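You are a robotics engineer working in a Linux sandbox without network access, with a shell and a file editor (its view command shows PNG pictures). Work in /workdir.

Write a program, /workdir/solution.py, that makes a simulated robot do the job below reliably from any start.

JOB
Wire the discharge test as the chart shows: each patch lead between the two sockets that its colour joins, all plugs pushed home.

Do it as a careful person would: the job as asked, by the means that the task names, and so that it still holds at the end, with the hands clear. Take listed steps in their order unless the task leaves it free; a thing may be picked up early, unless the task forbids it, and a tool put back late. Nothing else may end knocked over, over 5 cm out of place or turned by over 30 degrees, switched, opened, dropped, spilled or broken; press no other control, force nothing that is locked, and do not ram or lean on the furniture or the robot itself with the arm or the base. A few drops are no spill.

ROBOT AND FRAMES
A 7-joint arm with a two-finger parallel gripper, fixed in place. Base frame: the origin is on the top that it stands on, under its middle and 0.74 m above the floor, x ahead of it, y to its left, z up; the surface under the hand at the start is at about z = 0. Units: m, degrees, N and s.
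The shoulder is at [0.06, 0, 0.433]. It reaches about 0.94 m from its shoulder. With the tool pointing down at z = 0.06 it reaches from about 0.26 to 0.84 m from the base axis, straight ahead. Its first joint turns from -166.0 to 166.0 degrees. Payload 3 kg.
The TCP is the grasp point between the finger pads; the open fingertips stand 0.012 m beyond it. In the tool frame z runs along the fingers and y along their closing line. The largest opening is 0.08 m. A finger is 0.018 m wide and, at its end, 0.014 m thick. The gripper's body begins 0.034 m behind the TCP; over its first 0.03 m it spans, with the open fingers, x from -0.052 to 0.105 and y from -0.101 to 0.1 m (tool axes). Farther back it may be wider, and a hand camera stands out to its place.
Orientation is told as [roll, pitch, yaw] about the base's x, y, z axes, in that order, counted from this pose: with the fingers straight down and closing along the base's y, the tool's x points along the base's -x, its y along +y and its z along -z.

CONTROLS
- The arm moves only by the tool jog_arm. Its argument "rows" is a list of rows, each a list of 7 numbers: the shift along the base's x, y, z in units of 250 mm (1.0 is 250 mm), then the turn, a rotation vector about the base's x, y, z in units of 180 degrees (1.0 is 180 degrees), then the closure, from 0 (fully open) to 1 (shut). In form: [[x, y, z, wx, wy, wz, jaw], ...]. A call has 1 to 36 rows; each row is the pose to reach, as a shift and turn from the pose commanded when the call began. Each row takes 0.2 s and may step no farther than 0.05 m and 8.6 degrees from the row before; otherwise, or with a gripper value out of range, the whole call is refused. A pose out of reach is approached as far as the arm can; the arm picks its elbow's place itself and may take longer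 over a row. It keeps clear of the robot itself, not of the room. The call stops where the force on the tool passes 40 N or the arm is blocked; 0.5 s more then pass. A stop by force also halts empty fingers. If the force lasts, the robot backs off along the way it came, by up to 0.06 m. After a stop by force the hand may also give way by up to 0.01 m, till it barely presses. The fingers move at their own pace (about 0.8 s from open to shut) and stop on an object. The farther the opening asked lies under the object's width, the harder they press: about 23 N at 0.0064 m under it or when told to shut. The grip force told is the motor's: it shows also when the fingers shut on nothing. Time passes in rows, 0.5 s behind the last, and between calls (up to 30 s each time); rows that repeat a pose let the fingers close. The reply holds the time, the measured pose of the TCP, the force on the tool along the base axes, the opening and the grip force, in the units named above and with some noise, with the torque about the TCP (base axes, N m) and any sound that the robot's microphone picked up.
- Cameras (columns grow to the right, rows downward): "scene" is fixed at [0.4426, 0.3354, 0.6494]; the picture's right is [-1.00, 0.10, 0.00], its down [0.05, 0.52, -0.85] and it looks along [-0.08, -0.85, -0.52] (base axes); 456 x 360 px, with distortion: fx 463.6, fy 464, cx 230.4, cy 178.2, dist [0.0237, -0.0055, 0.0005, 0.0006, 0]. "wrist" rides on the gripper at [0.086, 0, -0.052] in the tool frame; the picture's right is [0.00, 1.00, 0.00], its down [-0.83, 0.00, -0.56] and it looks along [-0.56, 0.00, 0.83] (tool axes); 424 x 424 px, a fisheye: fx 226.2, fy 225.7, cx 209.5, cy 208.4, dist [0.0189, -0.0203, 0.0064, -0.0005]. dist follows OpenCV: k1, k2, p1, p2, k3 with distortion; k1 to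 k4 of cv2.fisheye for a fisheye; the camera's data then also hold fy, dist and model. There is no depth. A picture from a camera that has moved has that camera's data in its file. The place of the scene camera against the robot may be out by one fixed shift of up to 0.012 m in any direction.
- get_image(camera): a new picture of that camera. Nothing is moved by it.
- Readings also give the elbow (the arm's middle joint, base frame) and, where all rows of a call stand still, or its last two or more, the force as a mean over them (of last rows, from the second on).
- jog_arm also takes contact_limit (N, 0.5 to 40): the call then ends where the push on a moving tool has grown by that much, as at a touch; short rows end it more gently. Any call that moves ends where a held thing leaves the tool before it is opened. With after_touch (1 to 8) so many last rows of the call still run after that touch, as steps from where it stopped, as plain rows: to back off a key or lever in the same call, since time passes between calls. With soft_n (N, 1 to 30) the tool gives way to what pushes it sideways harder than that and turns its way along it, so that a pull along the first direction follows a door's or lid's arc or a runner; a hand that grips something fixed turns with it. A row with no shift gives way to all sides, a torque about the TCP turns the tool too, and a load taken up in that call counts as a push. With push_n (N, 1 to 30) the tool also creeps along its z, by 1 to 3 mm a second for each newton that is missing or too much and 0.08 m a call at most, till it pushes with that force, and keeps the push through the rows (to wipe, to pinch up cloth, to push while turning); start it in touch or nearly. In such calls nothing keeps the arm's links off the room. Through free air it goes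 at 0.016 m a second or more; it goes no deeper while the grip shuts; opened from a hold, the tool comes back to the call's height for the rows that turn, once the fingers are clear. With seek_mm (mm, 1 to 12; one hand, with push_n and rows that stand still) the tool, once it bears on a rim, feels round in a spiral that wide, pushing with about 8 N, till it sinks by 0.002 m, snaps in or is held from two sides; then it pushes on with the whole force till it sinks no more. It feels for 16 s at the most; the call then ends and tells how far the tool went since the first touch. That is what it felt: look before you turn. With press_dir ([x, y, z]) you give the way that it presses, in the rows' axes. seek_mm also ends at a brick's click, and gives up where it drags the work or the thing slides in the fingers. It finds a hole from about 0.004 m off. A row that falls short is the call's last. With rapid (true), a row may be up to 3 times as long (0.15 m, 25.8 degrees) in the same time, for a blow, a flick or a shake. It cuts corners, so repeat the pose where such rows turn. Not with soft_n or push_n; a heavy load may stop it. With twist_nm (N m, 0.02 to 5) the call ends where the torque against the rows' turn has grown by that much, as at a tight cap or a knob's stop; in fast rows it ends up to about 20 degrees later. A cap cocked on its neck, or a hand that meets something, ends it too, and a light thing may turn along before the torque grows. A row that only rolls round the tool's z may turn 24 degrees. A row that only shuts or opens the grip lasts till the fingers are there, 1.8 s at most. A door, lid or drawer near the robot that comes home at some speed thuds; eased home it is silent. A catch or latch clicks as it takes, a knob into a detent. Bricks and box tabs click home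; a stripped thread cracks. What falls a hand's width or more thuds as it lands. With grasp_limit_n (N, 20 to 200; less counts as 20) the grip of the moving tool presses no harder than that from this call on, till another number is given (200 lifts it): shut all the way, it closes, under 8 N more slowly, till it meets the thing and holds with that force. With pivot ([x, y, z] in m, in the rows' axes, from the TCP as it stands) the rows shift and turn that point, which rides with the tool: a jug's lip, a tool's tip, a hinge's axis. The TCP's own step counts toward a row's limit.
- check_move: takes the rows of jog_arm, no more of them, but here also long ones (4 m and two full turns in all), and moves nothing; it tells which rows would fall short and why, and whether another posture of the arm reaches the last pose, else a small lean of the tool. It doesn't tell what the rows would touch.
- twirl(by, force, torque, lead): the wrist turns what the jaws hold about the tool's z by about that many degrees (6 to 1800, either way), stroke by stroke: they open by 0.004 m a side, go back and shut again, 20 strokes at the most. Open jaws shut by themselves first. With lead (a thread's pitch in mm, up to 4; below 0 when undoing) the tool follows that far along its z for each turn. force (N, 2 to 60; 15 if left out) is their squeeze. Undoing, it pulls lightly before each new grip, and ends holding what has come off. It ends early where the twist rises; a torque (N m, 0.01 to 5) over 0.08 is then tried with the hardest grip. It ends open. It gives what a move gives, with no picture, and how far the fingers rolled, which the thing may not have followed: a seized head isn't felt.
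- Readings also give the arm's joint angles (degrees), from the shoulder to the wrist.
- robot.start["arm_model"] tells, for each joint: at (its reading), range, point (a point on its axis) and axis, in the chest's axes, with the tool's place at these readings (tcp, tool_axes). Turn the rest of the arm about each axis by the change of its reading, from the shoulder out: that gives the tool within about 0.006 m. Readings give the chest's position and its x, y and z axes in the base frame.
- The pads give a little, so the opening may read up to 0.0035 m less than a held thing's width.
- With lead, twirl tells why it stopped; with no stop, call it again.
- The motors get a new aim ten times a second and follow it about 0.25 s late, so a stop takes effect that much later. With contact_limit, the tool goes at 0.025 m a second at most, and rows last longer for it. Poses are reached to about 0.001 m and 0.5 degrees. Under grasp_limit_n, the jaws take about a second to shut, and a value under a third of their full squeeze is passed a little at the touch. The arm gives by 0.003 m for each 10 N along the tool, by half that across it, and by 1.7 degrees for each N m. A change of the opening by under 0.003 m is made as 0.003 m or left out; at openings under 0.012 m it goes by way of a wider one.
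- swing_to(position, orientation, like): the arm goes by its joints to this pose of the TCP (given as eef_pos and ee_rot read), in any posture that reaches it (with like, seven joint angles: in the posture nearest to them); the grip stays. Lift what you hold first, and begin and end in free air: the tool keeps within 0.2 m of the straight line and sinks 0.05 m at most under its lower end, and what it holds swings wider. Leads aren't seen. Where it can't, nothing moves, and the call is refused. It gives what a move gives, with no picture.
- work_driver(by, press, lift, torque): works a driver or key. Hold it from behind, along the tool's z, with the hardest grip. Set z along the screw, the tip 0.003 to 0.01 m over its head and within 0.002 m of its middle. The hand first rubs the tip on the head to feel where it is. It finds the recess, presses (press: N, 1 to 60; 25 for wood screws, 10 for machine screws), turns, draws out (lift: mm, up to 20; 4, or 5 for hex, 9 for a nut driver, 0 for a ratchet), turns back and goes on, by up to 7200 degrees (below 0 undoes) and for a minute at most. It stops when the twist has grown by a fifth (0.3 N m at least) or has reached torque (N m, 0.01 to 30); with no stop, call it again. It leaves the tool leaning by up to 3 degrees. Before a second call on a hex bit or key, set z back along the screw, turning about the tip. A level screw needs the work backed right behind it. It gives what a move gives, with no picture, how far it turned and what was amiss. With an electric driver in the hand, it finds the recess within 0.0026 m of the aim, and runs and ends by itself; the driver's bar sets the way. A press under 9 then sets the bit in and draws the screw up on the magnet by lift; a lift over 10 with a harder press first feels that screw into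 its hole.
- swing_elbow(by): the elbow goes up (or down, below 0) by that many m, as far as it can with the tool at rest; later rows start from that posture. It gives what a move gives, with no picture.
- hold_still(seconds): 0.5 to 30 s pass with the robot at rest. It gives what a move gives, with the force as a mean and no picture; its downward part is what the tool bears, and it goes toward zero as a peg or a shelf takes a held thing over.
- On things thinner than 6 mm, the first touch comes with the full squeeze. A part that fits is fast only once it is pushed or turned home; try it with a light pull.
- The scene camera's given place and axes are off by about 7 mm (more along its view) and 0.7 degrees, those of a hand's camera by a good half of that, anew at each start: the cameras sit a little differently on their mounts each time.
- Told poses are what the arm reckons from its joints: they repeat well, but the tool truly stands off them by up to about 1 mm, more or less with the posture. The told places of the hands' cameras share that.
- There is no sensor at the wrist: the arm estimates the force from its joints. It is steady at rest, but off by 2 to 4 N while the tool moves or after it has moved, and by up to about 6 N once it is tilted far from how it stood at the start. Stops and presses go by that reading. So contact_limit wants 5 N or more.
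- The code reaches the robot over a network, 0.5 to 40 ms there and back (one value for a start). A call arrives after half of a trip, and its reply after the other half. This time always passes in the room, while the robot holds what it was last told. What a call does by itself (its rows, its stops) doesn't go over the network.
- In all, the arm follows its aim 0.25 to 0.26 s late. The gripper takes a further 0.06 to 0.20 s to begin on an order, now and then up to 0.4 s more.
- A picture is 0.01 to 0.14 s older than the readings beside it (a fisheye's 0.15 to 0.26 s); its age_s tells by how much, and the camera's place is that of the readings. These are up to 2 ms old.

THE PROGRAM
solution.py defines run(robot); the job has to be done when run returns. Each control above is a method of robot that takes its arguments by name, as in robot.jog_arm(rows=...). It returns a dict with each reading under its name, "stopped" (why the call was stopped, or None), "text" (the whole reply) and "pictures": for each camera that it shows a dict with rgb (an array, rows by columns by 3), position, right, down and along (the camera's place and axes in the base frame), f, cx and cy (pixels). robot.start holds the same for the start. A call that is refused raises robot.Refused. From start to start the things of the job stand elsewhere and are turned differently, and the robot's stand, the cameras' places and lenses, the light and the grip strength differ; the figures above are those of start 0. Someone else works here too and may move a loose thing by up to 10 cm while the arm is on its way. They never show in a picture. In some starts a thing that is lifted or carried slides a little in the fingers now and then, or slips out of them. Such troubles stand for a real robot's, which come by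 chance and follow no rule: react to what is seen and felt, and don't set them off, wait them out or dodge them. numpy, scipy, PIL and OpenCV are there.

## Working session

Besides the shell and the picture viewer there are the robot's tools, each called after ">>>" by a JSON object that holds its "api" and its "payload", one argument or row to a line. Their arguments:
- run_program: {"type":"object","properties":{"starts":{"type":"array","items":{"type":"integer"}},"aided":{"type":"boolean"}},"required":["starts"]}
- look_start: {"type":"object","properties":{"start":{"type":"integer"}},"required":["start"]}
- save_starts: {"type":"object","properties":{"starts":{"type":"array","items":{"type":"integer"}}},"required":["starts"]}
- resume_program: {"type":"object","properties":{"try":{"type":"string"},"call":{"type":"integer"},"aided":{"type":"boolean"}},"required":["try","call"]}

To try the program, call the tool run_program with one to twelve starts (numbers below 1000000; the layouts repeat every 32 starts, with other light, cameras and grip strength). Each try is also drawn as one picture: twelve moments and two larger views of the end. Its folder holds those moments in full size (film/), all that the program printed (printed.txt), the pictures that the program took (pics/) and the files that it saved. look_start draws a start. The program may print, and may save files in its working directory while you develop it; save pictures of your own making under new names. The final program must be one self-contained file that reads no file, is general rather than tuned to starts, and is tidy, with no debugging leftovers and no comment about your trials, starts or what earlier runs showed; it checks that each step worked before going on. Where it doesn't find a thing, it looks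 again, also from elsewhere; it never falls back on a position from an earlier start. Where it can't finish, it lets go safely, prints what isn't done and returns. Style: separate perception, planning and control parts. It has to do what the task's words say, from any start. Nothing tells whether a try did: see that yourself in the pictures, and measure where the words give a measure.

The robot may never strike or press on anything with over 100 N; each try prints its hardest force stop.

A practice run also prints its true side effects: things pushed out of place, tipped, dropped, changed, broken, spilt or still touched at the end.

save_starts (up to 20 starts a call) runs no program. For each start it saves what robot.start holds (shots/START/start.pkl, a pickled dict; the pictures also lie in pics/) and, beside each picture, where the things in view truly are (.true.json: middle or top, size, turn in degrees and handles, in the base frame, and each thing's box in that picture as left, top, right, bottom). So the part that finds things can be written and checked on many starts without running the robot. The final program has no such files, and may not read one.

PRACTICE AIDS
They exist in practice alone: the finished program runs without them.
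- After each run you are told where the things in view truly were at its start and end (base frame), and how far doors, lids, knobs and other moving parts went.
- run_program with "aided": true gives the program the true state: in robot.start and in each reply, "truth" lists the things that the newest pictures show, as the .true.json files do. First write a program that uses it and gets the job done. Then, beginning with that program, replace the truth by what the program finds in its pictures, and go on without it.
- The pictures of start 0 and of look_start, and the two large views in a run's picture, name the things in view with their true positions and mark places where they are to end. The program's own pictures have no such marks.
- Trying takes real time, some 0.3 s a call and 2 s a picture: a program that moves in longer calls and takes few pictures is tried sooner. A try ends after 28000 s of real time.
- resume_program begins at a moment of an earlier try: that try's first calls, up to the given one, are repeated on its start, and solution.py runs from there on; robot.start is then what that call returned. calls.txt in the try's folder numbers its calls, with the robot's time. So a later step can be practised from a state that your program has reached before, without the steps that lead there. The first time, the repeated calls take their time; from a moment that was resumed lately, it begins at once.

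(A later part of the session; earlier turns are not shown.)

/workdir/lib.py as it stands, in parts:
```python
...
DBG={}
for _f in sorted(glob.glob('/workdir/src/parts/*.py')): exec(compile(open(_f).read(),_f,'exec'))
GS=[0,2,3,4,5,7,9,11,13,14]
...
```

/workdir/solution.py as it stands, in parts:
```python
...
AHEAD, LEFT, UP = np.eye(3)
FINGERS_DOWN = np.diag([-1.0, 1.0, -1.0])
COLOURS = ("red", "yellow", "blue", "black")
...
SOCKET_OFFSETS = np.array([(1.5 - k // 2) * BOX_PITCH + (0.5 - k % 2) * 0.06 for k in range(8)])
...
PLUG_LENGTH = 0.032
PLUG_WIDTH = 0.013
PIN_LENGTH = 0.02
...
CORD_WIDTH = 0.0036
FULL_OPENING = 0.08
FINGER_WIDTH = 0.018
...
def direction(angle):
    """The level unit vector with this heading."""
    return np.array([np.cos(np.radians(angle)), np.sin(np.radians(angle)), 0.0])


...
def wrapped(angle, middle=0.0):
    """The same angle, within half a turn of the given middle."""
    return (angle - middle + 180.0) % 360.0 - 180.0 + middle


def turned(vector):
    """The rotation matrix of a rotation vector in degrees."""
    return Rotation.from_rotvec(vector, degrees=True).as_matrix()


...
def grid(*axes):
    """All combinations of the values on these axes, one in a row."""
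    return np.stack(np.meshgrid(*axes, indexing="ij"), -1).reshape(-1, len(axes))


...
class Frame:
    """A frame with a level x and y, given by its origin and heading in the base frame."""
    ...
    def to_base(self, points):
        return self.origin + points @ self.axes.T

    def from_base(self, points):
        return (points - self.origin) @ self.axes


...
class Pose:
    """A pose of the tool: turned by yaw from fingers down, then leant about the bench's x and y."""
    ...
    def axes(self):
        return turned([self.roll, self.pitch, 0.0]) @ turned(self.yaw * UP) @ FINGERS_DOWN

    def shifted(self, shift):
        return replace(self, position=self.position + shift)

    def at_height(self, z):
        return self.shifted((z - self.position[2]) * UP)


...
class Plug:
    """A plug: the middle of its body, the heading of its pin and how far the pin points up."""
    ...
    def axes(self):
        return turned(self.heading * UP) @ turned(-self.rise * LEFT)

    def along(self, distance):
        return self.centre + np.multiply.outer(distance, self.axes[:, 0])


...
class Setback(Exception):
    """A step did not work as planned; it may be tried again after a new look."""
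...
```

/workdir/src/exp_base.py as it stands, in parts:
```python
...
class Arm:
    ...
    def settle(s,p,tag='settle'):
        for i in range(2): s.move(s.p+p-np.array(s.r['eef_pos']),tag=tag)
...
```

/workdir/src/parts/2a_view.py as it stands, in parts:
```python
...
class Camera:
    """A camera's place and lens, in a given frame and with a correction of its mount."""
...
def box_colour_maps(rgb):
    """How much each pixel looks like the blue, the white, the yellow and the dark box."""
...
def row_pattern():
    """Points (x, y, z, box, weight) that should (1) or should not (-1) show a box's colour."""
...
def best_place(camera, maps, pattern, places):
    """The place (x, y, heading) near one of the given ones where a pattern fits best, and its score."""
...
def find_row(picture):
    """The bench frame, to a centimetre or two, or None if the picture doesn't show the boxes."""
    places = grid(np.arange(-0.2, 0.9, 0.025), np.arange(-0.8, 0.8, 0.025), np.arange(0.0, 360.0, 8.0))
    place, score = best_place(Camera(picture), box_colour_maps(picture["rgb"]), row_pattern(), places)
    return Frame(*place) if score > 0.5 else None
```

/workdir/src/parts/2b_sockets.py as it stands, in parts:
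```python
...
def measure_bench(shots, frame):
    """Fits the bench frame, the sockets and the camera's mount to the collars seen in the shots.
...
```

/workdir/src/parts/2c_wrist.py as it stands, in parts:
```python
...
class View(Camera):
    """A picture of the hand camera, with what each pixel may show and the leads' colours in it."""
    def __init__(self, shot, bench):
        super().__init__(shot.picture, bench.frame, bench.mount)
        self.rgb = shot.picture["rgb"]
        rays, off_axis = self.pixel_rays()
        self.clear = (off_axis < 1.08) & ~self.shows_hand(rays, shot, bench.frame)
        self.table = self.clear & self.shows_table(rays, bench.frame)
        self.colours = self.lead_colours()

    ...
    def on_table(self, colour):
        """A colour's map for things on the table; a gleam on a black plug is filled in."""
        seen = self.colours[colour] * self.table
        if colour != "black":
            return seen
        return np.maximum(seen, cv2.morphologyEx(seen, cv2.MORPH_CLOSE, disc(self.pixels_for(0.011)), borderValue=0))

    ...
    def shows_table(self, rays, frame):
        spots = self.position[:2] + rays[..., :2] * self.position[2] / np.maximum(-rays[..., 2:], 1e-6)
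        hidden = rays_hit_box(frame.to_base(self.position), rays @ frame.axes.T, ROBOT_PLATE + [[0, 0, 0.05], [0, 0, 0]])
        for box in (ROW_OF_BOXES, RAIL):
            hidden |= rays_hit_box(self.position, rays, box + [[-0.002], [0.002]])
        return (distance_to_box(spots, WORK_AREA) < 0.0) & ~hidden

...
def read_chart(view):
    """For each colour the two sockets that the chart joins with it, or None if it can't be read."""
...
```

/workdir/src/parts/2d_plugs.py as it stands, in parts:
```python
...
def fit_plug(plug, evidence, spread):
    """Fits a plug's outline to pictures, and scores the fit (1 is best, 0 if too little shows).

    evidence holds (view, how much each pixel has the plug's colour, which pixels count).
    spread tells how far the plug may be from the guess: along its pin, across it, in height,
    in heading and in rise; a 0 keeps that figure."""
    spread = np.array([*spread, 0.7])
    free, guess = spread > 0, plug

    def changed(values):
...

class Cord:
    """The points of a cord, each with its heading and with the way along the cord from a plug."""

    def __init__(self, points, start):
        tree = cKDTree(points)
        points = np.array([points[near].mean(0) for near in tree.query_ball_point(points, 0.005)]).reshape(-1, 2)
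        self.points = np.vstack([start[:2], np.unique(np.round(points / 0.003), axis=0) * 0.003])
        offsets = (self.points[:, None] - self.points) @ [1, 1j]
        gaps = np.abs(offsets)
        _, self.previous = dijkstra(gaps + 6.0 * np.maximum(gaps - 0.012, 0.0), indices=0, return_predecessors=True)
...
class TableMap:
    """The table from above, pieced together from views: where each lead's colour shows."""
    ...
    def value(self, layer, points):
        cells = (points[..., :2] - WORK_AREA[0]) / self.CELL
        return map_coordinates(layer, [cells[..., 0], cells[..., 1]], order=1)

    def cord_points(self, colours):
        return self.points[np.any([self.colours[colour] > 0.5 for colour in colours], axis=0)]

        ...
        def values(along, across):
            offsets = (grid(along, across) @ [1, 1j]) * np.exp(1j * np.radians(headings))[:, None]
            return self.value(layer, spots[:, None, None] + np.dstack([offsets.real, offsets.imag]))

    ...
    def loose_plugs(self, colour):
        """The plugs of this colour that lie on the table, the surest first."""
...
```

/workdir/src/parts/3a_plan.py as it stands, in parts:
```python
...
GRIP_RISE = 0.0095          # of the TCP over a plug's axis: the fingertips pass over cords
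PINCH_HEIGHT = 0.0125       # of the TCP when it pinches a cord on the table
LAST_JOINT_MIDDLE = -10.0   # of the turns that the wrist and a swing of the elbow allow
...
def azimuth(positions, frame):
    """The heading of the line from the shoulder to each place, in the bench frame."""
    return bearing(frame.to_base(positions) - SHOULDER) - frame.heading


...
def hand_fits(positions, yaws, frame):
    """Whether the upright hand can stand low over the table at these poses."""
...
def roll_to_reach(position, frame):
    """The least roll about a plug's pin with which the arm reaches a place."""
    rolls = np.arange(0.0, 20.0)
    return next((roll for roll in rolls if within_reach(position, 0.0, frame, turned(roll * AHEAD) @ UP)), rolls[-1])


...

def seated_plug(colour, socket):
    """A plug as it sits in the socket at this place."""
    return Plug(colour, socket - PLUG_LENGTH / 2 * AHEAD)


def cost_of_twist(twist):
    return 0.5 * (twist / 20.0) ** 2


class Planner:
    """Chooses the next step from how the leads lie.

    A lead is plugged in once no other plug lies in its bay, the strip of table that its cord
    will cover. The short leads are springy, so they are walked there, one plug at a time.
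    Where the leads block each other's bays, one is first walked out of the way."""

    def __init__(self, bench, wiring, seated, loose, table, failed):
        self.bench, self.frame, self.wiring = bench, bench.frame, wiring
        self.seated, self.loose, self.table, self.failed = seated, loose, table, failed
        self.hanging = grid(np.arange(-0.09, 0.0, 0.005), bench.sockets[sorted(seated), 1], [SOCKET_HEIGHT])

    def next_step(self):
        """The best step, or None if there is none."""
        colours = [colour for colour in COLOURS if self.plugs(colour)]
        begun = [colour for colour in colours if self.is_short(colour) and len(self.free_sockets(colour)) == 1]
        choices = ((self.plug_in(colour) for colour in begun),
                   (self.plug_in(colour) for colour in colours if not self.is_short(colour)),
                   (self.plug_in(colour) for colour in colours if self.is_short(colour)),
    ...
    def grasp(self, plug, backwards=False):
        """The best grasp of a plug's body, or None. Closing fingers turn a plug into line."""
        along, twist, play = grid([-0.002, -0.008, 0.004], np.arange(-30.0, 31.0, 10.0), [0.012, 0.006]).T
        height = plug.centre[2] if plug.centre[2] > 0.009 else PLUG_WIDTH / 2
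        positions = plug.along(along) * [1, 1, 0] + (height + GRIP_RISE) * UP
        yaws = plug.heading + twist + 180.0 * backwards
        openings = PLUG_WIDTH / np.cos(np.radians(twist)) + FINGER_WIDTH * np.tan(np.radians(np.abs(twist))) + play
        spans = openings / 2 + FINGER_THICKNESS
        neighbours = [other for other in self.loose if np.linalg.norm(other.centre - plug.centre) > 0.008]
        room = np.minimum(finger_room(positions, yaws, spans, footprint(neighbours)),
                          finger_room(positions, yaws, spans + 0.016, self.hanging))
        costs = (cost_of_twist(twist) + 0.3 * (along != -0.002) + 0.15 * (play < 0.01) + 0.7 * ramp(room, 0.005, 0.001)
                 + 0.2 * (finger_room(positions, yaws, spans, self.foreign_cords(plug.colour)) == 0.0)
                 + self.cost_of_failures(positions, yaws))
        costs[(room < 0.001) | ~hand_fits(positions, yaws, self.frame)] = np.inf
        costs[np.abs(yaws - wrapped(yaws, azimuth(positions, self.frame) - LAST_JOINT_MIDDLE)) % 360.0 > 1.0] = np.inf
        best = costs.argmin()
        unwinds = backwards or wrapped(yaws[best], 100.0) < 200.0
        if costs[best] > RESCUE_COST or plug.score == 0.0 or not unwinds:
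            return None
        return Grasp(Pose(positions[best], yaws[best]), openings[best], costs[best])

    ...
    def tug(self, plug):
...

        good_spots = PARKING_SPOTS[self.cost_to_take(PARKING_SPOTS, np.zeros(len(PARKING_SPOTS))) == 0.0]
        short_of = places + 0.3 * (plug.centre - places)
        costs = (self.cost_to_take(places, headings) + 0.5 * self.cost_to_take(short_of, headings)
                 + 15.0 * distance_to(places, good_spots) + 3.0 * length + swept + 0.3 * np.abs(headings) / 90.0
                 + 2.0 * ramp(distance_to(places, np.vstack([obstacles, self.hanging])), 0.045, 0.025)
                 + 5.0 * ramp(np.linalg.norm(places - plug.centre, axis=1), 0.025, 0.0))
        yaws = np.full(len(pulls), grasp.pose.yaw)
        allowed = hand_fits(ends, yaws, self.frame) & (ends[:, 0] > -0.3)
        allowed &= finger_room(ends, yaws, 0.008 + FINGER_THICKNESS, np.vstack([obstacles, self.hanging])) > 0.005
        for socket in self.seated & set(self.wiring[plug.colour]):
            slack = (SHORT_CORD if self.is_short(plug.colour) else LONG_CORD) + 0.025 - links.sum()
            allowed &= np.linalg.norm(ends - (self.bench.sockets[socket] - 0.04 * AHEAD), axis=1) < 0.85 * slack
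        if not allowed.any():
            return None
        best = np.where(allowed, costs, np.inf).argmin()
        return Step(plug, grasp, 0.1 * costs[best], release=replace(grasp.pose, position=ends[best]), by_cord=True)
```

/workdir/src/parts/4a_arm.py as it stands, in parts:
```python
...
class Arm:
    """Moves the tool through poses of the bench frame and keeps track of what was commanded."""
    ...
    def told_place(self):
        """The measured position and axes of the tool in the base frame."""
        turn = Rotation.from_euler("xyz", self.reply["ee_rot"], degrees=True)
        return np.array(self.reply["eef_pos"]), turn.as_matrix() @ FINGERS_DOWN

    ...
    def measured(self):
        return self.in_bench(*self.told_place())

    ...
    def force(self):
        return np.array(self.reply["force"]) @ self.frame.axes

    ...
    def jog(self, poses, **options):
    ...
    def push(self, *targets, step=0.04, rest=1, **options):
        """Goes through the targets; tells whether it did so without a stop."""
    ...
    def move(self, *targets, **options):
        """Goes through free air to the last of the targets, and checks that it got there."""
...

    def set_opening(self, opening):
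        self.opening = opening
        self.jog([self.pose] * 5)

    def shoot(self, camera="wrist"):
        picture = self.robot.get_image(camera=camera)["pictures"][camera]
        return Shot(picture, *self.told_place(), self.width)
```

```bash
cd /workdir; for r in 010 011; do echo == $r; tail -n 48 runs/${r}_start10/solution.py | cut -c1-220; tail -n 30 runs/${r}_start10/printed.txt | cut -c1-420; done
```

```text
== 010
        if r['stopped'] or 'push_n' in k or 'short' in r['text']: s.p=np.array(r['eef_pos']);s.R=rot_of(r['ee_rot'])
    def settle(s,p,tag='settle'):
        for i in range(2): s.move(s.p+p-np.array(s.r['eef_pos']),tag=tag)
    def pic(s,c='wrist'):
        r=s.robot.get_image(camera=c);s.log.append((s.r,r));pickle.dump(s.log,open('log.pkl','wb'));return r
    def plugs(s,col):
        t=s.pic('scene')['truth'];t=[x for x in t if x['name']==col+' banana plug']
        print(col,[(x['centre'],x['yaw'],x['tilt']) for x in t]);return t
def hd(deg):return np.array([np.cos(np.radians(deg)),np.sin(np.radians(deg)),0])
YAW=np.degrees(-.78641);N=hd(YAW);U=hd(YAW+90);O=np.array([.46223,.31557,.0362])
S=[O+U*((1.5-k//2)*.125+(.5-k%2)*.06) for k in range(8)]
def rel(a,col):
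    t=a.robot.get_image(camera='scene')
    a.log.append((a.r,t))
    out=[]
    for x in t['truth']:
        if x['name']==col+' banana plug':
            e=np.array(x['centre'])-O;out.append((round(e@N,3).item(),round(e@U,3).item(),x['centre'][2],round((x['yaw']+90-YAW+180)%360-180),x['tilt']))
    e=np.array(a.r['eef_pos'])-O
    print('   ',col,'tcp',np.round([e@N,e@U,a.r['eef_pos'][2]],3),out)
def grab(a,t):
    yaw=t['yaw']+90;d=hd(yaw);g=np.array(t['centre'])-.012*d;g[2]=.014
    a.move(g+.06*Z,rot_of([0,0,yaw]),.74)
    a.move(g+.01*Z,step=.03,hold=0);a.move(g,step=.004)
    a.move(jaw=1,hold=5,tag='grip');return g
def P(n,u,z):return np.array([O[0],O[1],0])+n*N+u*U+z*Z

def run(robot):
    a=Arm(robot)
    R0=rot_of([0,0,YAW])
    def at(t=''):
        e=np.array(a.r['eef_pos'])-S[5];F=np.array(a.r.get('mean force',a.r['force']));print(t,'at',np.round(1000*np.array([e@N,e@U,e[2]]),1),'F',np.round([F@N,F@U,F[2]],1),a.r['grip_width'],a.r['grip_force'],[l for l in
    a.show=lambda t:0
    a.move(P(-.1,-.1,.15),R0,.6)
    t=a.plugs('red')[0];grab(a,t);at('grip');a.pic();a.move(a.p+.03*Z,R0);a.pic();rel(a,'red')
    home=S[5]-.0175*N+.0075*Z
    for dy,dz in ((0,0),(1,0),(1.5,0),(2,0),(2.7,0),(3.5,0),(-1.5,0),(-2.3,0),(-3,0),(0,1.5),(0,2.3),(0,3),(0,-1.5),(0,-2.3),(0,-3)):
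        o=(dy*U+dz*Z)/1000
        a.move(home-.023*N+o);a.settle(home-.023*N+o);at('off %s %s'%(dy,dz));a.move(a.p+.007*N,step=.002);at('     ');a.move(a.p-.007*N,step=.004)
    a.pic();rel(a,'red')
    a.move(home-.023*N+.003*U+.002*Z);at('pre');a.pic()
    a.move(push_n=10,seek_mm=5,press_dir=list(N),hold=1);at('seek');rel(a,'red');a.pic()
    a.move(home-.006*N,step=.002);at('in');rel(a,'red');a.pic()
    a.move(jaw=.7);a.move(a.p-.029*N,step=.01);at('back');rel(a,'red');a.pic();a.move(jaw=1-.0075/.08,hold=5);at('closed');a.pic()
    for i in range(11):
        a.move(a.p+.003*N,step=.001,hold=1);at('push');rel(a,'red')
        if 'snap' in a.r['text'] or a.r['stopped']:break
    a.pic();a.move(np.array(a.r['eef_pos'])-.002*N);a.move(jaw=.7);a.move(a.p+.05*Z);a.pic();rel(a,'red')
off 0 3 at [-40.6   0.5  10.5] F [-1.6  2.4 -0.8] 0.0121 31.1 []
      at [-35.9   0.2  10.6] F [-6.8  0.7 -0.9] 0.0121 31.0 []
off 0 -1.5 at [-40.5   0.5   6.4] F [-0.7 -0.7 -2.1] 0.0121 30.5 []
      at [-34.7   0.1   6.7] F [-4.5  0.3 -1.4] 0.0121 31.0 []
off 0 -2.3 at [-41.1   0.1   5.5] F [-1.8 -0.4 -1.3] 0.0121 30.7 []
      at [-35.5   0.    5.8] F [-5.9 -0.9  0.3] 0.0121 30.4 []
off 0 -3 at [-41.2   0.7   5.3] F [-0.3  1.2 -1.6] 0.0121 30.6 []
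      at [-35.9   0.6   5.2] F [-5.8 -0.5  0.1] 0.0121 31.3 []
    red tcp [-0.041 -0.092  0.041] [(-0.029, -0.092, 0.033, 0, 90), (-0.051, -0.139, 0.007, 0, 90)]
pre at [-41.    2.2   9.5] F [-0.7 -0.5 -2.3] 0.0121 30.8 []
seek at [-23.   -0.4   7.9] F [-7.2  0.6 -1.6] 0.0121 31.3 ['the tool went since the first touch: [0.007, -0.0114, -0.0015]', 'stopped in row 2: it sank and bears again, or is held from two sides; the commanded pose is now the measured one']
    red tcp [-0.023 -0.093  0.044] [(-0.011, -0.093, 0.036, 1, 89), (-0.051, -0.139, 0.007, 0, 90)]
in at [-23.4  -0.3   7.9] F [-1.9 -0.8 -0.2] 0.0121 30.8 []
    red tcp [-0.023 -0.093  0.044] [(-0.011, -0.093, 0.036, 1, 89), (-0.051, -0.139, 0.007, 0, 90)]
back at [-52.3  -0.5   7.9] F [ 1.2  1.8 -2.1] 0.0242 0.0 []
    red tcp [-0.052 -0.093  0.044] [(-0.011, -0.093, 0.036, 0, 90), (-0.051, -0.139, 0.007, 0, 90)]
closed at [-52.3  -0.5   7.9] F [ 1.3  2.  -2.1] 0.0084 0.2 []
push at [-49.1   0.2   7.7] F [-0.4  1.3 -0.9] 0.0084 0.0 []
    red tcp [-0.049 -0.092  0.044] [(-0.011, -0.093, 0.036, 0, 90), (-0.051, -0.139, 0.007, 0, 90)]
push at [-46.3  -0.2   7.5] F [-0.4  0.3 -2. ] 0.0084 0.1 []
    red tcp [-0.046 -0.093  0.044] [(-0.011, -0.093, 0.036, 0, 90), (-0.051, -0.139, 0.007, 0, 90)]
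push at [-44.9  -0.1   7.6] F [-4.5  0.5 -1.8] 0.0084 0.1 []
    red tcp [-0.045 -0.093  0.044] [(-0.011, -0.093, 0.036, 0, 90), (-0.051, -0.139, 0.007, -1, 90)]
push at [-44.4  -0.3   7.6] F [-9.8 -0.1 -1.5] 0.0084 0.2 []
    red tcp [-0.044 -0.093  0.044] [(-0.011, -0.093, 0.036, 0, 90), (-0.051, -0.139, 0.007, -1, 90)]
push at [-43.3  -0.4   7.9] F [-14.3  -0.3  -1.8] 0.0084 0.0 []
    red tcp [-0.043 -0.093  0.044] [(-0.01, -0.092, 0.036, 0, 90), (-0.051, -0.139, 0.007, -1, 90)]
push at [-39.4  -0.3   7.7] F [-12.2  -0.9  -1.3] 0.0084 0.0 ['heard: snap']
    red tcp [-0.039 -0.093  0.044] [(-0.005, -0.092, 0.036, 0, 90), (-0.051, -0.139, 0.007, -1, 90)]
    red tcp [-0.041 -0.093  0.094] [(-0.005, -0.092, 0.036, 0, 90), (-0.051, -0.139, 0.007, -2, 90)]
== 011
S=[O+U*((1.5-k//2)*.125+(.5-k%2)*.06) for k in range(8)]
def rel(a,col):
    t=a.robot.get_image(camera='scene')
    a.log.append((a.r,t))
    out=[]
    for x in t['truth']:
        if x['name']==col+' banana plug':
            e=np.array(x['centre'])-O;out.append((round(e@N,3).item(),round(e@U,3).item(),x['centre'][2],round((x['yaw']+90-YAW+180)%360-180),x['tilt']))
    e=np.array(a.r['eef_pos'])-O
    print('   ',col,'tcp',np.round([e@N,e@U,a.r['eef_pos'][2]],3),out)
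def grab(a,t):
    yaw=t['yaw']+90;d=hd(yaw);g=np.array(t['centre'])-.012*d;g[2]=.014
    a.move(g+.06*Z,rot_of([0,0,yaw]),.74)
    a.move(g+.01*Z,step=.03,hold=0);a.move(g,step=.004)
    a.move(jaw=1,hold=5,tag='grip');return g
def P(n,u,z):return np.array([O[0],O[1],0])+n*N+u*U+z*Z

def run(robot):
    a=Arm(robot)
    R=lambda d:rot_of([0,0,YAW+d])
    a.show=lambda t:0
    def st(col,tag):
        out=[]
        for x in a.r['truth']:
            if x['name']==col+' banana plug':
                e=np.array(x['centre'])-O;h=x['yaw']+90;e=e-.0105*hd(h)
                out.append((round(1000*e@N),round(1000*e@U),round(1000*x['centre'][2]),round((h-YAW+180)%360-180),x['tilt']))
        print(tag,out);return out
    def pick(col,i):
        t=a.plugs(col)[i];grab(a,t)
    def put(n,u,h,z=.06):
        a.move([*a.p[:2],z]);a.move(P(n,u,z),R(h));a.move(P(n,u,.0145),step=.02);a.move(jaw=.74,hold=4);a.move(a.p+.06*Z)
    a.move(P(-.1,-.1,.15),R(0),.6)
    # make room: yellow away
    a.pic('scene');st('blue','start')
    pick('blue',0);put(-.12,.03,0);st('blue','B back')
    pick('blue',1);put(-.12,-.034,0);st('blue','A back')
    pick('blue',0);a.move([*a.p[:2],.05])
    for dn,du in ((0,.064),(.03,.064),(.06,.064),(.08,.064),(.08,.1),(.08,.14),(.04,.14),(0,.14),(-.04,.14),(-.08,.14),(-.08,.1),(-.08,.064),(-.04,.064),(0,.064)):
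        a.move(P(-.12+dn,-.034+du,.05),R(0));st('blue','held %s %s'%(dn,du))
    a.move(P(-.12,.03,.12));st('blue','high');a.pic('scene');a.move(P(-.12,.12,.12));st('blue','high side');a.pic('scene');a.move(P(-.12,.12,.05));st('blue','low side')
    put(-.12,.12,20);st('blue','released side');a.pic('scene')
    pick('blue',0);put(-.22,.08,0);st('blue','released back');a.pic('scene')
    pick('blue',1);put(-.22,0,0);st('blue','both back');a.pic('scene')
    pick('blue',1);a.move([*a.p[:2],.05])
    for dn,du in ((0,-.08),(.04,-.08),(.08,-.08),(.12,-.08),(.15,-.08),(.17,-.08),(.17,-.12),(.12,-.12),(.06,-.12),(0,-.08)):
        a.move(P(-.22+dn,.08+du,.05),R(0));st('blue','held A %s %s'%(dn,du))
    put(-.11,-.03,0);st('blue','released fwd');a.pic('scene')
held 0.08 0.1 [(-39, 66, 42, 0, 90), (-108, -42, 7, -40, 90)]
held 0.08 0.14 [(-38, 106, 43, 0, 90), (-106, -41, 7, -50, 90)]
held 0.04 0.14 [(-78, 106, 42, 0, 90), (-107, -40, 7, -46, 90)]
held 0 0.14 [(-119, 106, 42, 0, 90), (-110, -39, 7, -34, 90)]
held -0.04 0.14 [(-158, 106, 42, 0, 90), (-111, -38, 7, -30, 90)]
held -0.08 0.14 [(-198, 105, 42, 0, 90), (-131, -25, 7, -17, 90)]
held -0.08 0.1 [(-198, 66, 42, 0, 90), (-139, -22, 7, -6, 90)]
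held -0.08 0.064 [(-198, 30, 43, 0, 90), (-143, -23, 7, 6, 90)]
held -0.04 0.064 [(-158, 30, 43, 0, 90), (-143, -23, 7, 8, 90)]
held 0 0.064 [(-118, 30, 42, 0, 90), (-143, -23, 7, 6, 90)]
high [(-118, 30, 113, 0, 90), (-140, -26, 10, -19, 82)]
high side [(-118, 120, 112, 0, 90), (-140, -18, 9, -47, 90)]
low side [(-118, 120, 42, 0, 90), (-134, -12, 7, -39, 90)]
released side [(-118, 121, 7, 13, 89), (-135, -13, 7, -32, 90)]
blue [([0.473, 0.479, 0.007], -122.0, 89), ([0.36, 0.392, 0.007], -167.0, 90)]
released back [(-214, 81, 7, 17, 89), (-149, -11, 7, -3, 90)]
blue [([0.378, 0.519, 0.007], -118.0, 89), ([0.356, 0.405, 0.007], -138.0, 90)]
both back [(-214, 82, 7, 14, 89), (-218, 0, 7, 1, 90)]
blue [([0.378, 0.519, 0.007], -121.0, 89), ([0.316, 0.463, 0.007], -134.0, 90)]
held A 0 -0.08 [(-214, 82, 7, 13, 90), (-218, -1, 43, 0, 90)]
held A 0.04 -0.08 [(-214, 83, 7, 12, 90), (-178, 0, 42, 0, 90)]
held A 0.08 -0.08 [(-210, 81, 7, 27, 90), (-138, 0, 43, 0, 90)]
held A 0.12 -0.08 [(-205, 79, 7, 43, 90), (-98, 1, 42, 0, 90)]
held A 0.15 -0.08 [(-203, 78, 7, 64, 90), (-68, 1, 42, 0, 90)]
held A 0.17 -0.08 [(-202, 80, 7, 77, 90), (-48, 0, 43, 0, 90)]
held A 0.17 -0.12 [(-202, 80, 7, 78, 90), (-48, -40, 43, 0, 90)]
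held A 0.12 -0.12 [(-203, 80, 7, 75, 90), (-99, -40, 43, 0, 90)]
held A 0.06 -0.12 [(-207, 75, 7, 56, 90), (-158, -40, 43, 0, 90)]
held A 0 -0.08 [(-211, 67, 7, 46, 90), (-219, 0, 43, 0, 90)]
released fwd [(-209, 68, 7, 61, 90), (-108, -31, 7, 2, 90)]
```

```bash
cd /workdir; python3 - <<'E'
import re
def sub(f,a,b,n=1):
    s=open(f).read();assert a in s,(f,a);open(f,'w').write(s.replace(a,b,n))
P='src/parts/'
# strip debug lines for good; the dev wrapper does the logging from outside
for f in ('2b_sockets.py','2c_wrist.py','2d_plugs.py'):
    s=open(P+f).read();open(P+f,'w').write(''.join(l for l in s.splitlines(True) if 'DBG' not in l))
sub(P+'2c_wrist.py','''        self.table = self.clear & self.shows_table(rays, bench.frame)
''','''        self.before_table = (off_axis < 1.08) & self.shows_table(rays, bench.frame)
        self.table = self.clear & self.before_table
''')
sub(P+'2c_wrist.py','''        seen = self.colours[colour] * self.table
''','''        seen = self.colours[colour] * self.table
''')
sub(P+'3a_plan.py','''        costs[np.abs(yaws - wrapped(yaws, azimuth(positions, self.frame) - LAST_JOINT_MIDDLE)) % 360.0 > 1.0] = np.inf
''','')
sub(P+'3a_plan.py','''def seated_plug(colour, socket):
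    """A plug as it sits in the socket at this place."""
    return Plug(colour, socket - PLUG_LENGTH / 2 * AHEAD)


''','')
sub(P+'2d_plugs.py','''class Cord:
''','''def seated_plug(colour, socket):
    """A plug as it sits in the socket at this place."""
    return Plug(colour, socket - PLUG_LENGTH / 2 * AHEAD)


def seat_gap(views, colour, socket):
    """How far the plug in a socket is from home, or None if the views show no plug there."""
    home = seated_plug(colour, socket)
    views = sorted(views, key=lambda view: abs(view.position[1] - socket[1]))[:2]
    evidence = [(view, view.on_table(colour), view.table) for view in views]
    fits = [fit_plug(replace(home, centre=home.along(-gap)), evidence, (0.005, 0.0007, 0.0, 1.5, 0.0)) for gap in (0.001, 0.01)]
    best = max(fits, key=lambda fit: fit.score)
    gap = home.centre[0] - best.centre[0]
    return gap if best.score > 0.55 and abs(best.centre[1] - socket[1]) < 0.003 and -0.004 < gap < PIN_LENGTH else None


def held_plug(view, guess):
    """How a plug lies between the fingers, given a guess."""
    counts = view.table if guess.colour == "black" else view.before_table
    evidence = [(view, view.colours[guess.colour], counts)]
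    fits = [fit_plug(replace(guess, centre=guess.centre + shift * UP), evidence, (0.002, 0.0007, 0.0015, 1.5, 5.0))
            for shift in (0.0, -0.003)]
    return max(fits, key=lambda fit: fit.score)


class Cord:
''')
s=open(P+'2d_plugs.py').read().rstrip('\n')+'''

    def cord_end(self, colour, start):
        """A guess at a plug that doesn't show: the end of its cord that is farthest from start."""
        points = self.cord_points([colour])
        if len(points) < 40:
            return None
        cord = Cord(points, points[0] if start is None else start)
        return Plug(colour, np.append(cord.points[cord.lengths.argmax()], PLUG_WIDTH / 2))
'''
open(P+'2d_plugs.py','w').write(s)
sub(P+'3a_plan.py','''        allowed = hand_fits(ends, yaws, self.frame) & (ends[:, 0] > -0.3)
''','''        on_the_way = np.linspace(grasp.pose.position, ends, 8)[1:]
        allowed = hand_fits(on_the_way, yaws, self.frame).all(0) & (ends[:, 0] > -0.3)
''')
sub(P+'4a_arm.py','''    def set_opening(self, opening):
''','''    def settle(self, pose):
        """Goes to a pose, then takes out what the arm lags behind it."""
        self.move(pose, step=0.02)
        for _ in range(2):
            self.push(self.pose.shifted(pose.position - self.measured.position))

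    def set_opening(self, opening):
''')
sub(P+'2a_view.py','''    return Frame(*place) if score > 0.5 else None
''','''    return Frame(*place) if score > 0.5 else None


def find_row_near(picture, frame):
    """A better bench frame from a close picture, or None if it shows no boxes near this one."""
    places = grid(np.arange(-0.06, 0.061, 0.01), np.arange(-0.06, 0.061, 0.01), np.arange(-8.0, 9.0, 2.0))
    place, score = best_place(Camera(picture, frame), box_colour_maps(picture["rgb"]), row_pattern(), places)
    return Frame(*frame.to_base(place * [1, 1, 0])[:2], frame.heading + place[2]) if score > 0.45 else None
''')
E
cat > src/parts/4b_job.py <<'E'

def at(x, y, z, **turns):
    return Pose(np.array([x, y, z]), **turns)


TRAVEL_HEIGHT = 0.12    # of the empty hand's TCP between steps
CARRY_HEIGHT = 0.078    # a held plug then passes over the seated ones
DRAG_HEIGHT = 0.03
CARRY_LANE = -0.09      # the x along which plugs are carried past the boxes
PUSH_OPENING = 0.008    # lets a plug's cord pass, but not its body
HOME_GAP = 0.0025
MOST_STEPS = 90

REST_POSE = at(-0.12, 0.0, 0.3)
ROW_VIEWS = [at(-0.07, 0.0, 0.2), at(-0.1, 0.06, 0.24), at(-0.1, -0.06, 0.26, pitch=10.0)]
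SOCKET_VIEWS = [at(-0.1, -0.14, 0.12), at(-0.04, -0.14, 0.1, yaw=50.0), at(-0.05, 0.0, 0.1, yaw=-25.0),
                at(-0.07, 0.0, 0.085, pitch=-15.0), at(-0.06, 0.14, 0.085), at(-0.03, 0.14, 0.1, yaw=50.0),
                at(-0.07, 0.16, 0.17, pitch=20.0), at(-0.07, 0.0, 0.17, pitch=20.0), at(-0.07, -0.18, 0.17, pitch=20.0)]
CHART_VIEWS = [at(x, y, z, pitch=pitch) for y in (0.0, 0.05, -0.05) for x, z, pitch in ((0.02, 0.24, -25.0), (0.0, 0.22, -35.0))]
TABLE_VIEWS = [at(-0.085, y, 0.17, pitch=20.0) for y in (-0.18, 0.0, 0.16)]
MORE_TABLE_VIEWS = [at(0.0, 0.2, 0.16, yaw=30.0, pitch=10.0), at(-0.15, 0.15, 0.15, pitch=20.0), at(-0.15, 0.0, 0.15, pitch=20.0),
                    at(-0.15, -0.15, 0.15, pitch=20.0), at(-0.02, -0.24, 0.16, pitch=20.0), at(0.03, -0.08, 0.15, pitch=20.0),
                    at(0.03, 0.08, 0.15, pitch=20.0)]
SEAT_VIEWS = [at(0.03, y, 0.13, pitch=20.0) for y in (-0.19, -0.065, 0.06, 0.17)]


class Eyes:
    """Takes the hand camera to where it sees what the job needs to know."""

    def __init__(self, arm):
        self.arm = arm
        self.bench = None

    def shot_from(self, pose):
        if not self.arm.push(pose, rest=2):
            self.arm.jog([self.arm.pose] * 2)
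        return self.arm.shoot()

    def view_here(self):
        return View(self.arm.shoot(), self.bench)

    def views_from(self, poses):
        """Views from these poses, taken with open jaws and from the nearer end on."""
        self.arm.rise(TRAVEL_HEIGHT)
        self.arm.opening = FULL_OPENING
        ends = [np.linalg.norm(pose.position - self.arm.pose.position) for pose in (poses[0], poses[-1])]
        return [View(self.shot_from(pose), self.bench) for pose in poses[::1 if ends[0] < ends[1] else -1]]

    def find_boxes(self):
        """Sets the arm's frame roughly: from the start's pictures, else with the hand elsewhere."""
        frame, start = find_row(self.arm.reply["pictures"]["scene"]), self.arm.pose
        for yaw in (0.0, 70.0, -70.0, 140.0):
            if frame is None:
                self.arm.push(replace(start.shifted(0.12 * UP), yaw=start.yaw + yaw), rest=2)
                frame = find_row(self.arm.shoot("scene").picture) or find_row(self.arm.shoot().picture)
        if frame is None:
            raise Setback("the boxes weren't found")
        self.arm.frame = frame

    def measure_sockets(self):
        """Sets the bench, and the arm's frame exactly."""
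        for attempt, pose in enumerate(ROW_VIEWS):
            self.arm.move(REST_POSE)
            frame = find_row_near(self.shot_from(pose).picture, self.arm.frame)
            if frame is not None:
                self.arm.frame = frame
                shift = attempt * np.array([-0.01, 0.015, 0.01])
                self.bench = measure_bench([self.shot_from(view.shifted(shift)) for view in SOCKET_VIEWS], frame)
            if self.bench is not None:
                self.arm.frame = self.bench.frame
                return
        raise Setback("the sockets couldn't be measured")

    def read_wiring(self):
        """What the chart shows, as two views of it agree."""
        readings = []
        for pose in CHART_VIEWS:
            wiring = read_chart(View(self.shot_from(pose), self.bench))
            if wiring is not None and wiring in readings:
                return wiring
            readings.append(wiring)
        raise Setback("the chart couldn't be read")

    def survey(self, wiring, seated, closely):
        """The loose plugs and the map of the table. A plug that doesn't show is guessed from its cord."""
        sitting = [seated_plug(colour, self.bench.sockets[socket]) for colour in COLOURS for socket in seated & set(wiring[colour])]
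        wanted = {colour: len(set(wiring[colour]) - seated) for colour in COLOURS}
        views = []
        for poses in (TABLE_VIEWS, MORE_TABLE_VIEWS):
            views += self.views_from(poses)
            table = TableMap(views, sitting)
            loose = {colour: table.loose_plugs(colour)[:count] for colour, count in wanted.items() if count}
            if not closely and all(len(plugs) == wanted[colour] for colour, plugs in loose.items()):
                break
        for colour, plugs in loose.items():
            for _ in range(wanted[colour] - len(plugs)):
                known = [plug.centre for plug in plugs + sitting if plug.colour == colour]
                guess = table.cord_end(colour, known[0] if known else None)
                plugs += [guess] if guess else []
        return [plug for plugs in loose.values() for plug in plugs], table

    def seat_gaps(self, wiring):
        """For each socket that holds a plug of its colour, how far that is from home."""
        views = self.views_from(SEAT_VIEWS)
        gaps = {socket: seat_gap(views, colour, self.bench.sockets[socket]) for colour in COLOURS for socket in wiring[colour]}
        return {socket: gap for socket, gap in gaps.items() if gap is not None}


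class Hand:
    """Takes, carries, lays down and plugs in; each move is checked by sight or by feel."""

    def __init__(self, arm, eyes):
        self.arm, self.eyes = arm, eyes
        self.way_back = None

    def do(self, step):
        if step.by_cord:
            self.drag(step)
            return
        held = self.pick(step)
        if step.socket is None:
            self.lay_down(step.release)
        else:
            socket = self.eyes.bench.sockets[step.socket]
            self.insert(held, socket)
            self.push_home(socket, 0.007)

    # ---- On the table

    def hover(self, grasp):
        """Brings the ready fingers over a grasp, and gives the map of the table seen from there."""
        self.arm.rise(TRAVEL_HEIGHT)
        self.arm.opening = grasp.opening
        self.arm.move(grasp.pose.at_height(TRAVEL_HEIGHT), grasp.pose.at_height(CARRY_HEIGHT), rest=2)
        return TableMap([self.eyes.view_here()])

    def lower_to(self, pose):
        """Goes down to a pose, the last part gently; gives how far above it the tool stopped."""
        self.arm.move(pose.shifted(0.024 * UP), step=0.025)
        self.arm.push(pose, step=0.004, contact_limit=9.0)
        return self.arm.measured.position[2] - pose.position[2]

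    def grip_at(self, pose, least, most):
        if self.lower_to(pose) > 0.0025:
            raise Setback("something was in the fingers' way")
        self.arm.set_opening(0.0)
        self.way_back = pose
        self.check_grip(least, most)

    def check_grip(self, least=PLUG_WIDTH - 0.003, most=PLUG_WIDTH + 0.001):
        if not least < self.arm.width < most:
            raise Setback(f"the jaws stand at {1000 * self.arm.width:.1f} mm")

    def let_go(self, play=0.008):
        self.arm.set_opening(min(self.arm.width + play, FULL_OPENING))
        self.way_back = None

    def pick(self, step):
        """Takes a plug up; gives it as it would lie with the hand upright at the origin."""
        table = self.hover(step.grasp)
        plug = fit_plug(step.plug, table.evidence[step.plug.colour], (0.004, 0.004, 0.0, 8.0, 0.0))
        shift, turn = plug.centre - step.plug.centre, plug.heading - step.plug.heading
        if plug.score < 0.5 or np.linalg.norm(shift) > 0.006 or abs(turn) > 12.0:
            raise Setback("the plug isn't where it was seen")
        pose = step.grasp.pose.shifted(shift)
        self.grip_at(pose, PLUG_WIDTH - 0.003, PLUG_WIDTH + 0.001)
        offset = (plug.centre - self.arm.measured.position) @ turned(pose.yaw * UP) * [1, 0, 1]
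        self.arm.move(pose.at_height(CARRY_HEIGHT), step=0.02)
        self.check_grip()
        return Plug(plug.colour, offset, 0.0, plug.rise)

    def carry_to(self, pose):
        """Brings a held plug over a pose, keeping it away from the boxes."""
        ends = self.arm.pose.at_height(CARRY_HEIGHT), pose.at_height(CARRY_HEIGHT)
        in_lane = [end.shifted(min(CARRY_LANE - end.position[0], 0.0) * AHEAD) for end in ends]
        self.arm.move(ends[0], *in_lane, ends[1], step=0.025)

    def lay_down(self, pose):
        self.carry_to(pose)
        self.lower_to(pose)
        self.let_go()

    def drag(self, step):
        pose = step.grasp.pose
        across = pose.position + np.outer(np.linspace(-0.005, 0.005, 11), direction(pose.yaw + 90.0))
        table = self.hover(step.grasp)
        if table.value(table.colours[step.plug.colour], across).max() < 0.4:
            raise Setback("the cord isn't where it was seen")
        self.grip_at(pose, 0.0015, CORD_WIDTH + 0.001)
        self.way_back = None
        self.arm.push(pose.at_height(DRAG_HEIGHT), step.release.at_height(DRAG_HEIGHT), step=0.005, contact_limit=12.0)
        self.arm.push(self.arm.pose.at_height(PINCH_HEIGHT + 0.004), step=0.004, contact_limit=9.0)
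        self.let_go()

    # ---- At the sockets

    def upright_at(self, socket):
        """The pose at a socket's middle, leant no more than the arm's reach asks."""
        return Pose(socket, roll=roll_to_reach(socket + GRIP_RISE * UP - 0.015 * AHEAD, self.arm.frame))

    def line_up(self, held, socket):
        """Looks how the plug lies in the fingers; gives the pose that puts its tip at the socket."""
        before = Pose(socket - 0.11 * AHEAD + GRIP_RISE * UP)
        self.arm.move(before, step=0.02, rest=2)
        self.check_grip()
        tcp = self.arm.measured.position
        plug = held_plug(self.eyes.view_here(), replace(held, centre=tcp + held.centre))
        if plug.score < 0.5 or not -14.0 < plug.rise < 11.0 or tcp[2] - plug.centre[2] < 0.004:
            raise Setback("the plug lies badly in the fingers")
        tip = (replace(plug, heading=0.0).along(PLUG_LENGTH / 2 + PIN_LENGTH) - tcp) * [1, 0, 1]
        pose = replace(self.upright_at(socket), pitch=np.clip(plug.rise, -12.0, 7.0))
        return pose.shifted(-pose.axes @ FINGERS_DOWN @ tip)

    def slides_in(self, pose):
        """Moves the pin on from the socket's mouth; tells whether it went in with little force."""
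        self.arm.settle(pose.shifted(-0.005 * AHEAD))
        start, free = self.arm.pose, self.arm.force[0]
        for way, most in ((0.01, 9.0), (0.014, 12.0)):
            if not self.arm.push(start.shifted(way * AHEAD), step=0.002, rest=2) or free - self.arm.force[0] > most:
                return False
        self.arm.push(start.shifted(0.02 * AHEAD), step=0.002, rest=2)
        return True

    def feels_way_in(self, pose):
        """Lets the pin feel round for the hole; tells whether it went in."""
        self.arm.settle(pose.shifted(-0.003 * AHEAD))
        self.arm.jog([self.arm.pose] * 2, push_n=10.0, seek_mm=6.0, press_dir=list(self.arm.frame.axes[:, 0]))
        self.arm.aim = self.arm.told_place()
        return self.arm.measured.position[0] - pose.position[0] > 0.008

    def insert(self, held, socket):
        """Puts a held plug into a socket as far as its catch."""
        self.carry_to(Pose(socket - 0.11 * AHEAD))
        for attempt in (self.slides_in, self.feels_way_in, self.feels_way_in):
            if attempt(self.line_up(held, socket)):
                self.check_grip()
                self.let_go(0.01)
                return
            self.arm.move(self.arm.pose.shifted(-0.03 * AHEAD), step=0.01)
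        raise Setback("the plug didn't go in")

    def behind(self, socket, gap):
        """The pose at which the fingers touch the back of a plug that is this far from home."""
        pose = self.upright_at(socket)
        return pose.shifted(-0.008 * pose.axes[:, 2] - (PLUG_LENGTH + FINGER_WIDTH / 2 + gap) * AHEAD)

    def push_home(self, socket, gap):
        """Pushes the plug between the open fingers home from behind, till it snaps or stands firm."""
        start = self.behind(socket, gap + 0.008)
        self.arm.settle(start)
        self.arm.set_opening(PUSH_OPENING)
        start, free = self.arm.pose, self.arm.force[0]
        for way in np.arange(0.008, gap + 0.028, 0.002):
            went = self.arm.push(start.shifted(way * AHEAD), step=0.002)
            if not went or "snap" in self.arm.reply["text"] or free - self.arm.force[0] > 32.0:
                break
        self.arm.move(self.behind(socket, 0.008), step=0.005)
        self.let_go(0.012)
        self.arm.rise(TRAVEL_HEIGHT)

    def push_again(self, socket, gap):
        self.arm.rise(TRAVEL_HEIGHT)
        self.arm.opening = 0.024
        pose = self.behind(socket, gap + 0.008)
        self.arm.move(pose.at_height(TRAVEL_HEIGHT))
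        if self.lower_to(pose) > 0.003:
            raise Setback("something was in the fingers' way")
        self.push_home(socket, gap)

    def get_clear(self):
        """After a setback: lays a held plug back where it was taken, lets go and rises."""
        try:
            if self.way_back is not None and self.arm.width > 0.002 and self.arm.pose.position[2] > DRAG_HEIGHT:
                if self.arm.pose.position[0] > CARRY_LANE and self.arm.pose.position[2] < CARRY_HEIGHT - 0.01:
                    self.arm.move(self.arm.pose.shifted(-0.03 * AHEAD), step=0.01)
                self.lay_down(self.way_back)
        except Setback as setback:
            print("Couldn't lay the plug back:", setback)
        if self.arm.opening <= PUSH_OPENING:
            self.let_go(0.012)
        self.arm.rise(TRAVEL_HEIGHT)


class Job:
    """Plans and does one step after the other, till all plugs are seen to be home."""

    def __init__(self, robot):
        self.arm = Arm(robot)
        self.eyes = Eyes(self.arm)
        self.hand = Hand(self.arm, self.eyes)
        self.wiring = None
        self.seated, self.home = set(), set()
        self.failed = []
        self.check_due, self.stuck = False, False

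    def prepare(self):
        self.eyes.find_boxes()
        self.eyes.measure_sockets()
        self.wiring = self.eyes.read_wiring()

    def check_seats(self):
        """Looks which plugs are in their sockets, and pushes those again that aren't home."""
        gaps = self.eyes.seat_gaps(self.wiring)
        self.seated = set(gaps)
        self.home = {socket for socket, gap in gaps.items() if gap < HOME_GAP}
        self.check_due = False
        for socket in self.seated - self.home:
            self.hand.push_again(self.eyes.bench.sockets[socket], gaps[socket])

    def advance(self):
        loose, table = self.eyes.survey(self.wiring, self.seated, closely=self.stuck)
        step = Planner(self.eyes.bench, self.wiring, self.seated, loose, table, self.failed).next_step()
        self.stuck = self.check_due = step is None
        if step is None:
            raise Setback("no step could be planned")
        try:
            self.hand.do(step)
        except Setback:
            self.failed = self.failed[-9:] + [step.grasp.pose]
            self.check_due = step.socket is not None
            raise
        if step.socket is not None:
            self.seated.add(step.socket)

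    def wire(self):
        for _ in range(MOST_STEPS):
            try:
                if self.check_due or len(self.seated) == len(SOCKET_OFFSETS):
                    self.check_seats()
                else:
                    self.advance()
            except Setback as setback:
                print("Setback:", setback)
                self.hand.get_clear()
            if len(self.home) == len(SOCKET_OFFSETS):
                return

    def finish(self):
        self.hand.get_clear()
        if self.eyes.bench is not None:
            self.arm.push(self.arm.pose.at_height(REST_POSE.position[2]), REST_POSE)
        undone = [colour for colour in COLOURS if self.wiring is None or not self.home.issuperset(self.wiring[colour])]
        print(f"Not done: the {', '.join(undone)} lead(s)." if undone else "All leads are wired as the chart shows.")


def run(robot):
    job = Job(robot)
    try:
        job.prepare()
        job.wire()
    except (Setback, robot.Refused) as problem:
        print("Stopped:", problem)
    job.finish()
E
python3 - <<'E'
def sub(f,a,b,n=1):
    s=open(f).read();assert a in s,(f,a);open(f,'w').write(s.replace(a,b,n))
sub('/workdir/src/parts/4a_arm.py','''    def set_opening(self, opening):
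''','''    def rise(self, height):
        if self.pose.position[2] < height - 0.001:
            self.push(self.pose.at_height(height), step=0.025, rest=0)

    def set_opening(self, opening):
''')
E
cat > src/dev.py <<'E'

# ---------------- development wrapper (not part of the final program) ----------------
import pickle,time,functools
LOG=open('log.txt','w');META=[];G={}
def mm(v): return np.round(np.array(v)*1000).astype(int).tolist()
def say(*a):
    arm=G['job'].arm
    print(f"[{G['n']} t{arm.reply['t']:.0f} p{len(META)}]",*a,file=LOG,flush=True)
def tplugs():
    j=G['job'];b=j.eyes.bench;out=[]
    for x in G.get('truth') or []:
        if 'plug' in x['name']:
            h=wrapped(x['yaw']+90-b.frame.heading);rise=x['tilt']-90
            out.append(Plug(x['name'].split()[0],b.frame.from_base(np.array(x['centre']))-.0105*direction(h),h,rise))
    return out
def pd(p): return f"{p.colour[:3]}{mm(p.centre)}h{p.heading:.0f}"+(f"r{p.rise:.0f}" if abs(p.rise)>2 else '')
def near_truth(p):
    c=[q for q in tplugs() if q.colour==p.colour]
    return min(c,key=lambda q:np.linalg.norm(q.centre-p.centre)) if c else None
def desc(st):
    if st is None: return None
    return f"{pd(st.plug)} s{st.plug.score:.2f} grasp {mm(st.grasp.pose.position[:2])} y{st.grasp.pose.yaw:.0f} o{st.grasp.opening*1000:.0f} c{st.grasp.cost:.1f} -> "+(f"socket {st.socket}" if st.socket is not None else f"{mm(st.release.position[:2])} y{st.release.yaw:.0f}")+(' CORD' if st.by_cord else '')+f" cost {st.cost:.1f}"
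class Spy:
    def __init__(s,r): s.r=r;s.start=r.start;s.Refused=r.Refused;G['n']=0;G['truth']=r.start.get('truth')
    def jog_arm(s,**k):
        r=s.r.jog_arm(**k);G['n']+=1
        if r.get('truth'): G['truth']=r['truth']
        extra=[l for l in r['text'].split('\n') if l.startswith(('stopped','heard')) or 'commanded pose' in l]
        if extra and 'job' in G: say('   !',extra,mm(G['job'].arm.frame.from_base(np.array(r['eef_pos']))),np.round(np.array(r['force'])@G['job'].arm.frame.axes),r['grip_width'])
        return r
    def get_image(s,**k):
        r=s.r.get_image(**k);G['n']+=1
        if r.get('truth'): G['truth']=r['truth']
        return r
def wrap(owner,name,after):
    f=getattr(owner,name) if owner else globals()[name]
    def g(*a,**k):
        r=f(*a,**k);after(r,*a,**k);return r
    if owner: setattr(owner,name,g)
    else: globals()[name]=g
def _shoot(r,arm,camera='wrist'):
    META.append((G['n'],{k:v for k,v in r.picture.items() if k!='rgb'},r.tcp,r.tool_axes,r.opening,G.get('truth')))
wrap(Arm,'shoot',_shoot)
def _survey(r,eyes,wiring,seated,closely):
    loose,table=r;bad=[]
    for p in loose:
        q=near_truth(p)
        if q is not None and (np.linalg.norm(q.centre-p.centre)>.005 or abs(wrapped(q.heading-p.heading))>6 or p.score<.7): bad.append(pd(p)+f's{p.score:.2f} true '+pd(q))
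    say('survey',len(table.views),' '.join(pd(p) for p in loose),*(['  BAD']+bad if bad else []))
    G.setdefault('surveys',[]).append((len(META),len(table.views),sorted(seated),[(p.position,p.yaw) for p in G['job'].failed]))
wrap(Eyes,'survey',_survey)
wrap(Planner,'next_step',lambda r,*a:say('STEP',desc(r)))
wrap(Eyes,'seat_gaps',lambda r,*a:say('gaps',{k:round(v*1000,1).item() for k,v in sorted(r.items())}))
wrap(Eyes,'read_wiring',lambda r,*a:say('wiring',r))
def _held(r,view,guess):
    q=near_truth(r);t=G['job'].arm.measured.position
    say('  held',np.round((r.centre-t)*1000,1),f'r{r.rise:.1f} h{r.heading:.1f} s{r.score:.2f} guess',np.round((guess.centre-t)*1000,1),*(['true',np.round((q.centre-t)*1000,1),q.rise,round(q.heading)] if q else []))
wrap(None,'held_plug',_held)
def _in(tag):
    def f(r,h,pose): say('  '+tag,r,np.round((h.arm.measured.position-pose.position)*1000,1),np.round(h.arm.force),f'roll{pose.roll:.0f} pitch{pose.pitch:.0f}')
    return f
wrap(Hand,'slides_in',_in('slide'));wrap(Hand,'feels_way_in',_in('feel'))
def _print(*a,**k):
    if 'job' in G: say('PRINT',*a)
    G['last']=a
_p=print
_run=run
def run(robot):
    global print
    init=Job.__init__
    def i2(s,r): init(s,r);G['job']=s
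    Job.__init__=i2
    def pr(*a,**k):
        if 'file' in k: return _p(*a,**k)
        _print(*a)
    print=pr;t0=time.process_time()
    try: _run(Spy(robot))
    finally:
        j=G['job'];b=j.eyes.bench
        if b: say('truth',' '.join(pd(p) for p in tplugs()))
        pickle.dump((b and (b.frame.origin,b.frame.heading,b.sockets,b.mount),META,G.get('surveys')),open('meta.pkl','wb'))
        L=open('log.txt').read()
        _p(*G.get('last',[]),'steps',L.count('STEP'),'setbacks',L.count('Setback'),'t',round(j.arm.reply['t']),'cpu',round(time.process_time()-t0))
E
cat > build.sh <<'E'
#!/bin/bash
cd /workdir
if [ "$1" = final ]; then cat src/parts/*.py > solution.py; else cat src/parts/*.py src/dev.py > solution.py; fi
python3 -m py_compile solution.py && wc -l solution.py
E
chmod +x build.sh; ./build.sh; df -h . | tail -1; ls runs/012_start0/pics | head -8
```

```text
1575 solution.py
/dev/vda        252G  1.7G   80G   3% /
000_scene.json
000_scene.png
000_wrist.json
000_wrist.png
004_wrist.json
004_wrist.png
006_wrist.json
006_wrist.png
```

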